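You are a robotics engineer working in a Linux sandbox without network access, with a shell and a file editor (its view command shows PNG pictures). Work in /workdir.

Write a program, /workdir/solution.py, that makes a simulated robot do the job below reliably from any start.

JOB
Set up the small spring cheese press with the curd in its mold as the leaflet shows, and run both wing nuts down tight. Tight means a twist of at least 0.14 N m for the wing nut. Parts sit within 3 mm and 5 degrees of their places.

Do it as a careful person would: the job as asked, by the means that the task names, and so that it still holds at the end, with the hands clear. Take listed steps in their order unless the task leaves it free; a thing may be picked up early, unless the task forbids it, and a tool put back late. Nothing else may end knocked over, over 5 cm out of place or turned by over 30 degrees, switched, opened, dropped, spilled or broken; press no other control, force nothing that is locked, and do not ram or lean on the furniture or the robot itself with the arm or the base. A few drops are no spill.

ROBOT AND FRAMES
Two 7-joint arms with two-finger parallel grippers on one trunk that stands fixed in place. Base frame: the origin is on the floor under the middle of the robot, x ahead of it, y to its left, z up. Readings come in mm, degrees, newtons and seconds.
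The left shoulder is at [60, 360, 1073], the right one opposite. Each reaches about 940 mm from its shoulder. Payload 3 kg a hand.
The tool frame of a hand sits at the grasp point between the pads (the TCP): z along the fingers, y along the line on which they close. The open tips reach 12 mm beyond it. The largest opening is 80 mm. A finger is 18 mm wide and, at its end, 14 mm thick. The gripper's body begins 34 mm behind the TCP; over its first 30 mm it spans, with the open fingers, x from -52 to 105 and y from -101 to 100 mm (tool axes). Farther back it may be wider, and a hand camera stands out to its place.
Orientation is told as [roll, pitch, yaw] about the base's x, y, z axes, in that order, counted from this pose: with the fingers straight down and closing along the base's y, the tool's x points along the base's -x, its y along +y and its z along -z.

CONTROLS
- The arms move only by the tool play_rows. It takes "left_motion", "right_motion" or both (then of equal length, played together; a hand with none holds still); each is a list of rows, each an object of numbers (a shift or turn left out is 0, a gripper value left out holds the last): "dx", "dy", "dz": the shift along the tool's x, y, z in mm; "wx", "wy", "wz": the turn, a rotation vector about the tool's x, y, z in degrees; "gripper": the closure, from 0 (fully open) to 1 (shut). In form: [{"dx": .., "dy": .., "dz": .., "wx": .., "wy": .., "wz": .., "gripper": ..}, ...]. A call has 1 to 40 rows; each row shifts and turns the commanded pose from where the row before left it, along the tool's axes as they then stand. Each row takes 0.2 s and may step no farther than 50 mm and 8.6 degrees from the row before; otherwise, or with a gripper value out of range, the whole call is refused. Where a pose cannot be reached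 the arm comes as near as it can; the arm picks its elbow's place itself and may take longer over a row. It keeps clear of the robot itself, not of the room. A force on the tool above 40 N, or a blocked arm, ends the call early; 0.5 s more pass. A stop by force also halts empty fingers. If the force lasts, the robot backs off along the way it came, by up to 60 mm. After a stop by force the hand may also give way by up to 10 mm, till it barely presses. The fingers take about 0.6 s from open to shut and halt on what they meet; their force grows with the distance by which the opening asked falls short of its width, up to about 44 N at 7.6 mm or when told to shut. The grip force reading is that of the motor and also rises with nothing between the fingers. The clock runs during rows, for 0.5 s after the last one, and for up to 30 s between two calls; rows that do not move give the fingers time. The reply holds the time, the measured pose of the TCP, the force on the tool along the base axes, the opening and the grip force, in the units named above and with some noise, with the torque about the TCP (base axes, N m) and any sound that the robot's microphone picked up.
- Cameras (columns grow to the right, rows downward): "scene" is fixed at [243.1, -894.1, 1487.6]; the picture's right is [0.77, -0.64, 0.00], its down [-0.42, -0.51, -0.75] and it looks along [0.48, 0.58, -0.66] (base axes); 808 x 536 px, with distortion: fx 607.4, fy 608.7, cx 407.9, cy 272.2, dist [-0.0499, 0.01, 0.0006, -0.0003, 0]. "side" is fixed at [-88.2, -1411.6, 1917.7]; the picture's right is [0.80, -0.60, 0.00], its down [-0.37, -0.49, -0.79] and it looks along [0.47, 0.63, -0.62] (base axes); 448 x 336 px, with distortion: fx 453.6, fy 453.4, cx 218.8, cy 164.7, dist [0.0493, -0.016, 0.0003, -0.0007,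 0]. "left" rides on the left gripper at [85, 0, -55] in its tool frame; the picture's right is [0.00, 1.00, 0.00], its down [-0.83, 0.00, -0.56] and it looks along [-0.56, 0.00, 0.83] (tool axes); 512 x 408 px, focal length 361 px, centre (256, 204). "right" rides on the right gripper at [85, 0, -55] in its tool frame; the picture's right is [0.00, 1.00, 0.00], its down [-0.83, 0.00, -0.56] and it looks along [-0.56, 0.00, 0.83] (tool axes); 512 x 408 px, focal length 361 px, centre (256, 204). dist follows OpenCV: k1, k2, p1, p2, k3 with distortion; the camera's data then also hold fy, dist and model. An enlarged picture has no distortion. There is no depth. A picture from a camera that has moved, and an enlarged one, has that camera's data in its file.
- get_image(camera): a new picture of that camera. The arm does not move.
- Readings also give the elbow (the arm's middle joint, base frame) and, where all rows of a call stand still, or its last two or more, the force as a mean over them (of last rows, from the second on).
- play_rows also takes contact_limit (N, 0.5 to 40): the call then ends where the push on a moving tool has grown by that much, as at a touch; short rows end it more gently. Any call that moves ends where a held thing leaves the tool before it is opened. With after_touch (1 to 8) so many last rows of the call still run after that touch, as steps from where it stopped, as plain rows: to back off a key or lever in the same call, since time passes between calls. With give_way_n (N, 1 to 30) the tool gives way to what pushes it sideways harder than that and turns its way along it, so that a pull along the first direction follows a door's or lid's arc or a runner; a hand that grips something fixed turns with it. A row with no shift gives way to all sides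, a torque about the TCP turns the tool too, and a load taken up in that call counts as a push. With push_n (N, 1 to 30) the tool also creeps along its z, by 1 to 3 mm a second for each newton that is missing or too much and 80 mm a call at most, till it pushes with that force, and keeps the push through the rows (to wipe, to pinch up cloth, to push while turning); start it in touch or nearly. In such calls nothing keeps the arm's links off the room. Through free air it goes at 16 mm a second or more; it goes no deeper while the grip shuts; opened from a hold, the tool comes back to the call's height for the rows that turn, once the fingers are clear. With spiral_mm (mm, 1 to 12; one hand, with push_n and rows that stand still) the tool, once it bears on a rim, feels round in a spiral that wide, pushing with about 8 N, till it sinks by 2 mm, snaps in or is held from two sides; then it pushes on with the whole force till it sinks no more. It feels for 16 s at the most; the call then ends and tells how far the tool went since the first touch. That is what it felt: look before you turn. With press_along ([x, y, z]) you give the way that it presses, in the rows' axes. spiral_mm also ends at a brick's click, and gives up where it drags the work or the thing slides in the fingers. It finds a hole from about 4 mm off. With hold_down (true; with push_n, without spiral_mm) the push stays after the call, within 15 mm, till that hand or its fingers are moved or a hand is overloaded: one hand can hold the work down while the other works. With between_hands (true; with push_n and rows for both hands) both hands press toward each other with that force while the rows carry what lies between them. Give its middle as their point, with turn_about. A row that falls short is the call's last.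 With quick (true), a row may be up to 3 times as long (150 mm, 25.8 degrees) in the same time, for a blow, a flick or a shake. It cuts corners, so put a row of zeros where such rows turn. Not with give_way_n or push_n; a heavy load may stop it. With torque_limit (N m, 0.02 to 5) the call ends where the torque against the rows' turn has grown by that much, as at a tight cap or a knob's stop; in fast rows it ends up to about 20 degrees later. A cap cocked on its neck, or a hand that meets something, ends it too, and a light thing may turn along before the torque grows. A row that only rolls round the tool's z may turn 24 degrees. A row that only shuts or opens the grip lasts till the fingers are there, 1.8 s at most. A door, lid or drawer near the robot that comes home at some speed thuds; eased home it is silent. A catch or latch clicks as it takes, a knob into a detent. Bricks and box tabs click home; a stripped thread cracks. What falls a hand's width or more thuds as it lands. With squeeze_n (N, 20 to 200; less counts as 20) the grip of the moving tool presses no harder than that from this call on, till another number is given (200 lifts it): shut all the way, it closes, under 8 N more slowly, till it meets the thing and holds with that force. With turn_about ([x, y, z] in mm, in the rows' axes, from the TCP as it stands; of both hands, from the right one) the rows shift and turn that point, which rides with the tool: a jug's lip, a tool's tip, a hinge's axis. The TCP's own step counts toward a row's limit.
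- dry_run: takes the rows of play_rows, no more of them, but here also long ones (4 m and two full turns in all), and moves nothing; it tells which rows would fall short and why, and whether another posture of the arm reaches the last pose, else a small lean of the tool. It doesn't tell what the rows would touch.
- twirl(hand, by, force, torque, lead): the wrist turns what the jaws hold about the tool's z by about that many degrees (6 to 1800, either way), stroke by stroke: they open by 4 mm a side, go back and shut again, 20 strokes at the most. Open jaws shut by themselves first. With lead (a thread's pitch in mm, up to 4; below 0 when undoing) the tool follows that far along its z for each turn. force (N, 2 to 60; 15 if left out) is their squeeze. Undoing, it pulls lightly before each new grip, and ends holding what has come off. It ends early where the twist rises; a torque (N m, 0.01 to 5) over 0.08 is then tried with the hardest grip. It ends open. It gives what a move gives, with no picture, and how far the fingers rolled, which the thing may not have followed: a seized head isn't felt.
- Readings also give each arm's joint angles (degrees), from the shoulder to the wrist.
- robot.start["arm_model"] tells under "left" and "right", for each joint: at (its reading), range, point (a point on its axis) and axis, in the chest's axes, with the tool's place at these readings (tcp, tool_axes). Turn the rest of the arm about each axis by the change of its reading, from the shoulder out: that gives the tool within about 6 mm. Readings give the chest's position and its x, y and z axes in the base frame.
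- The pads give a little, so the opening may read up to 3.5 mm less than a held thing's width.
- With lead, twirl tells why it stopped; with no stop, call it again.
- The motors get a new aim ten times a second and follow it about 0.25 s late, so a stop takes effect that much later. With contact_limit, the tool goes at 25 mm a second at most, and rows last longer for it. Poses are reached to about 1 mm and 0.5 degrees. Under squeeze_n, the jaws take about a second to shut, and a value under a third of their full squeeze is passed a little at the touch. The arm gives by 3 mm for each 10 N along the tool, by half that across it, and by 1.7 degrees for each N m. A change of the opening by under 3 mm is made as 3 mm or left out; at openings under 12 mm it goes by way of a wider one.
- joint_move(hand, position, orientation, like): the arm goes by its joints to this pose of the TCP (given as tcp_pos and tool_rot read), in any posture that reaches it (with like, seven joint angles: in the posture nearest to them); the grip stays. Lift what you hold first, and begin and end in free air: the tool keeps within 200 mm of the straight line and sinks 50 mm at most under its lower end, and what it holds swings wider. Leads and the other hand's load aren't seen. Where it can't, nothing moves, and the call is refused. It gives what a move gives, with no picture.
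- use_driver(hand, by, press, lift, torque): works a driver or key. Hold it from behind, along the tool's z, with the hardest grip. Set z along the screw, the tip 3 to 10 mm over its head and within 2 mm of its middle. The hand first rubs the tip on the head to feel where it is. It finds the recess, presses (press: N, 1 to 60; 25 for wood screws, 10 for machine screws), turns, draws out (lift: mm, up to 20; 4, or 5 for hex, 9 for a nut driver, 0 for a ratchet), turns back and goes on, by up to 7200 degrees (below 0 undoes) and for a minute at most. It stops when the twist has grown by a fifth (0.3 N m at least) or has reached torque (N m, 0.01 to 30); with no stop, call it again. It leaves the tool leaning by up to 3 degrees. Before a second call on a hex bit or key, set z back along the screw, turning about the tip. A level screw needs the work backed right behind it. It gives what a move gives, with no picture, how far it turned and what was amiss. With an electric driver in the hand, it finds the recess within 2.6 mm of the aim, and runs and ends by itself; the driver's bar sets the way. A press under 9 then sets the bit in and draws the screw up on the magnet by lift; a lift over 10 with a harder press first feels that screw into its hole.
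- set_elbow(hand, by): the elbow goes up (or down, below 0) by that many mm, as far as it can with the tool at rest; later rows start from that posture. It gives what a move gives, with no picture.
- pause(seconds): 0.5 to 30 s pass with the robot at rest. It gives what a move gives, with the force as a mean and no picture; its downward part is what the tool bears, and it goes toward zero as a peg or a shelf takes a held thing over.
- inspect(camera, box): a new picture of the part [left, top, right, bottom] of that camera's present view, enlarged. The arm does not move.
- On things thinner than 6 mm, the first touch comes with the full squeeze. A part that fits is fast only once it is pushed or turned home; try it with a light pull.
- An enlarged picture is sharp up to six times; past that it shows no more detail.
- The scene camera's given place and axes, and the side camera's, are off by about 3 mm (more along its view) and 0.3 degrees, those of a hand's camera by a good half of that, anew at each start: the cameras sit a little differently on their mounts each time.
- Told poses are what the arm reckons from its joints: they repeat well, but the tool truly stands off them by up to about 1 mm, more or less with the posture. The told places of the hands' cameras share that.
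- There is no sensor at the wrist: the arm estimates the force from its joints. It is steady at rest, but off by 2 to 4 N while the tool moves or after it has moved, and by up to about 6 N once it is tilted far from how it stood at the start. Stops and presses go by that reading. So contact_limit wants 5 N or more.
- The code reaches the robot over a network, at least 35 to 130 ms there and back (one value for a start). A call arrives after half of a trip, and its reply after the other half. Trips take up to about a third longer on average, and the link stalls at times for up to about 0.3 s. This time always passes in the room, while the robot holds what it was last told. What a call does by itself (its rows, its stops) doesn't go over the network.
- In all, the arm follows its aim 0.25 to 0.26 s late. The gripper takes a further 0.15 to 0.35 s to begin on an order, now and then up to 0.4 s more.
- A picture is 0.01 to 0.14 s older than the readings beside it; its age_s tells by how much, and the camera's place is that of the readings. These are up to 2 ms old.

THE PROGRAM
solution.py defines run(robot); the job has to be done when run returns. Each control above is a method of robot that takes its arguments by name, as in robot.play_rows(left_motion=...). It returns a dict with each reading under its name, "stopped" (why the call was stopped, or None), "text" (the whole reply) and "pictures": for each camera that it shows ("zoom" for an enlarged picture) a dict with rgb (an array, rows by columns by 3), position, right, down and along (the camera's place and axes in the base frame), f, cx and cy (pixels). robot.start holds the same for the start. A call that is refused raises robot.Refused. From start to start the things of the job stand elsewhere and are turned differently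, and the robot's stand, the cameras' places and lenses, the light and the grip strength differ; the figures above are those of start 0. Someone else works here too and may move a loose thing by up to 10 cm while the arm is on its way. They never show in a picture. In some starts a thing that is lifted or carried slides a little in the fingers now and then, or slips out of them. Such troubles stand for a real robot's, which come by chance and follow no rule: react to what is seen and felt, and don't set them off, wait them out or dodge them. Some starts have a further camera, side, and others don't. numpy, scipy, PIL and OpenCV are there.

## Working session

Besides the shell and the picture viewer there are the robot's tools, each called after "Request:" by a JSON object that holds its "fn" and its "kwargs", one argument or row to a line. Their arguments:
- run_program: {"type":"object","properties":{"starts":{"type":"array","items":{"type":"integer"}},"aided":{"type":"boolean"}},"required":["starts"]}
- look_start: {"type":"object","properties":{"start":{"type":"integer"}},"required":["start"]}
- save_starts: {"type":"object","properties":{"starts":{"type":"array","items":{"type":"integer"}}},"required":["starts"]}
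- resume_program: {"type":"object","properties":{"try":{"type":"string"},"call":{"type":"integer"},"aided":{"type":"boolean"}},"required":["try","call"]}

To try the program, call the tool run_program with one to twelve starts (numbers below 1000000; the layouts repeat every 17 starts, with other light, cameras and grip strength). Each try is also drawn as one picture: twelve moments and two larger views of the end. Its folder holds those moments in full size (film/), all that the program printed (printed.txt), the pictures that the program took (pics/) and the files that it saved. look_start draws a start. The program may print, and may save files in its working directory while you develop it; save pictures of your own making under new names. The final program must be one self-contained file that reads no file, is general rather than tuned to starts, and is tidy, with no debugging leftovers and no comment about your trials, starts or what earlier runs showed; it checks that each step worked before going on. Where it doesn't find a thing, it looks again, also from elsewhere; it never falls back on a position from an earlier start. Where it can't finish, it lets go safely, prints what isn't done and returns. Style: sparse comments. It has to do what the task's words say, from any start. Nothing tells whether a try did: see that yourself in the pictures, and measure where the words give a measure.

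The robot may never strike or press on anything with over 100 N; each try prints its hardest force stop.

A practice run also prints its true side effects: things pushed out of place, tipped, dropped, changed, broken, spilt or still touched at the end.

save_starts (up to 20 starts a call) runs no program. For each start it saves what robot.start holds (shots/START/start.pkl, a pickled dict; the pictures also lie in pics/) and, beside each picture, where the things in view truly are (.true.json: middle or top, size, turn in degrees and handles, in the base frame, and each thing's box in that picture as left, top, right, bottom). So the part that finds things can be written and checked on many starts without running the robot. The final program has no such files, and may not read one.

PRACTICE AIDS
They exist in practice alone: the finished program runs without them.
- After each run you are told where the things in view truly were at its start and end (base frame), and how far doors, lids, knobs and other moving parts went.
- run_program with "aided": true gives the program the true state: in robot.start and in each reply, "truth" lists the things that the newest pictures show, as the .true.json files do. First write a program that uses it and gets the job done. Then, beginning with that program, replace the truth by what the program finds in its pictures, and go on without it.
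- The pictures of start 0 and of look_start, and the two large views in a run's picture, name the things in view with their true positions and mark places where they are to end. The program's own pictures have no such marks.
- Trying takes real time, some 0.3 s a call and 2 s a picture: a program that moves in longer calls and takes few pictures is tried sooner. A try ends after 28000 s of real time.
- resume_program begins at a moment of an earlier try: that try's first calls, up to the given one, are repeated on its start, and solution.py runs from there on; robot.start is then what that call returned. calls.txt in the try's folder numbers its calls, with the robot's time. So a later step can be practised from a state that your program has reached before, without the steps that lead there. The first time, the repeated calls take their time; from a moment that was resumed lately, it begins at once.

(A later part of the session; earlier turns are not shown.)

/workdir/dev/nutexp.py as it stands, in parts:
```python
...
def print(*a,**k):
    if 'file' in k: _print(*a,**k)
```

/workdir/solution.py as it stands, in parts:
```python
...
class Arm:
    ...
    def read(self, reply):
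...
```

```bash
cd /workdir && cmp solution.py dev/final_058.py && echo identical && python3 -c "import ast;ast.parse(open('solution.py').read());print('parses')" && wc -l solution.py && grep -nE "open\(|pickle|imread|imwrite|np\.load|truth" solution.py | head
```

```text
identical
parses
2233 solution.py
```

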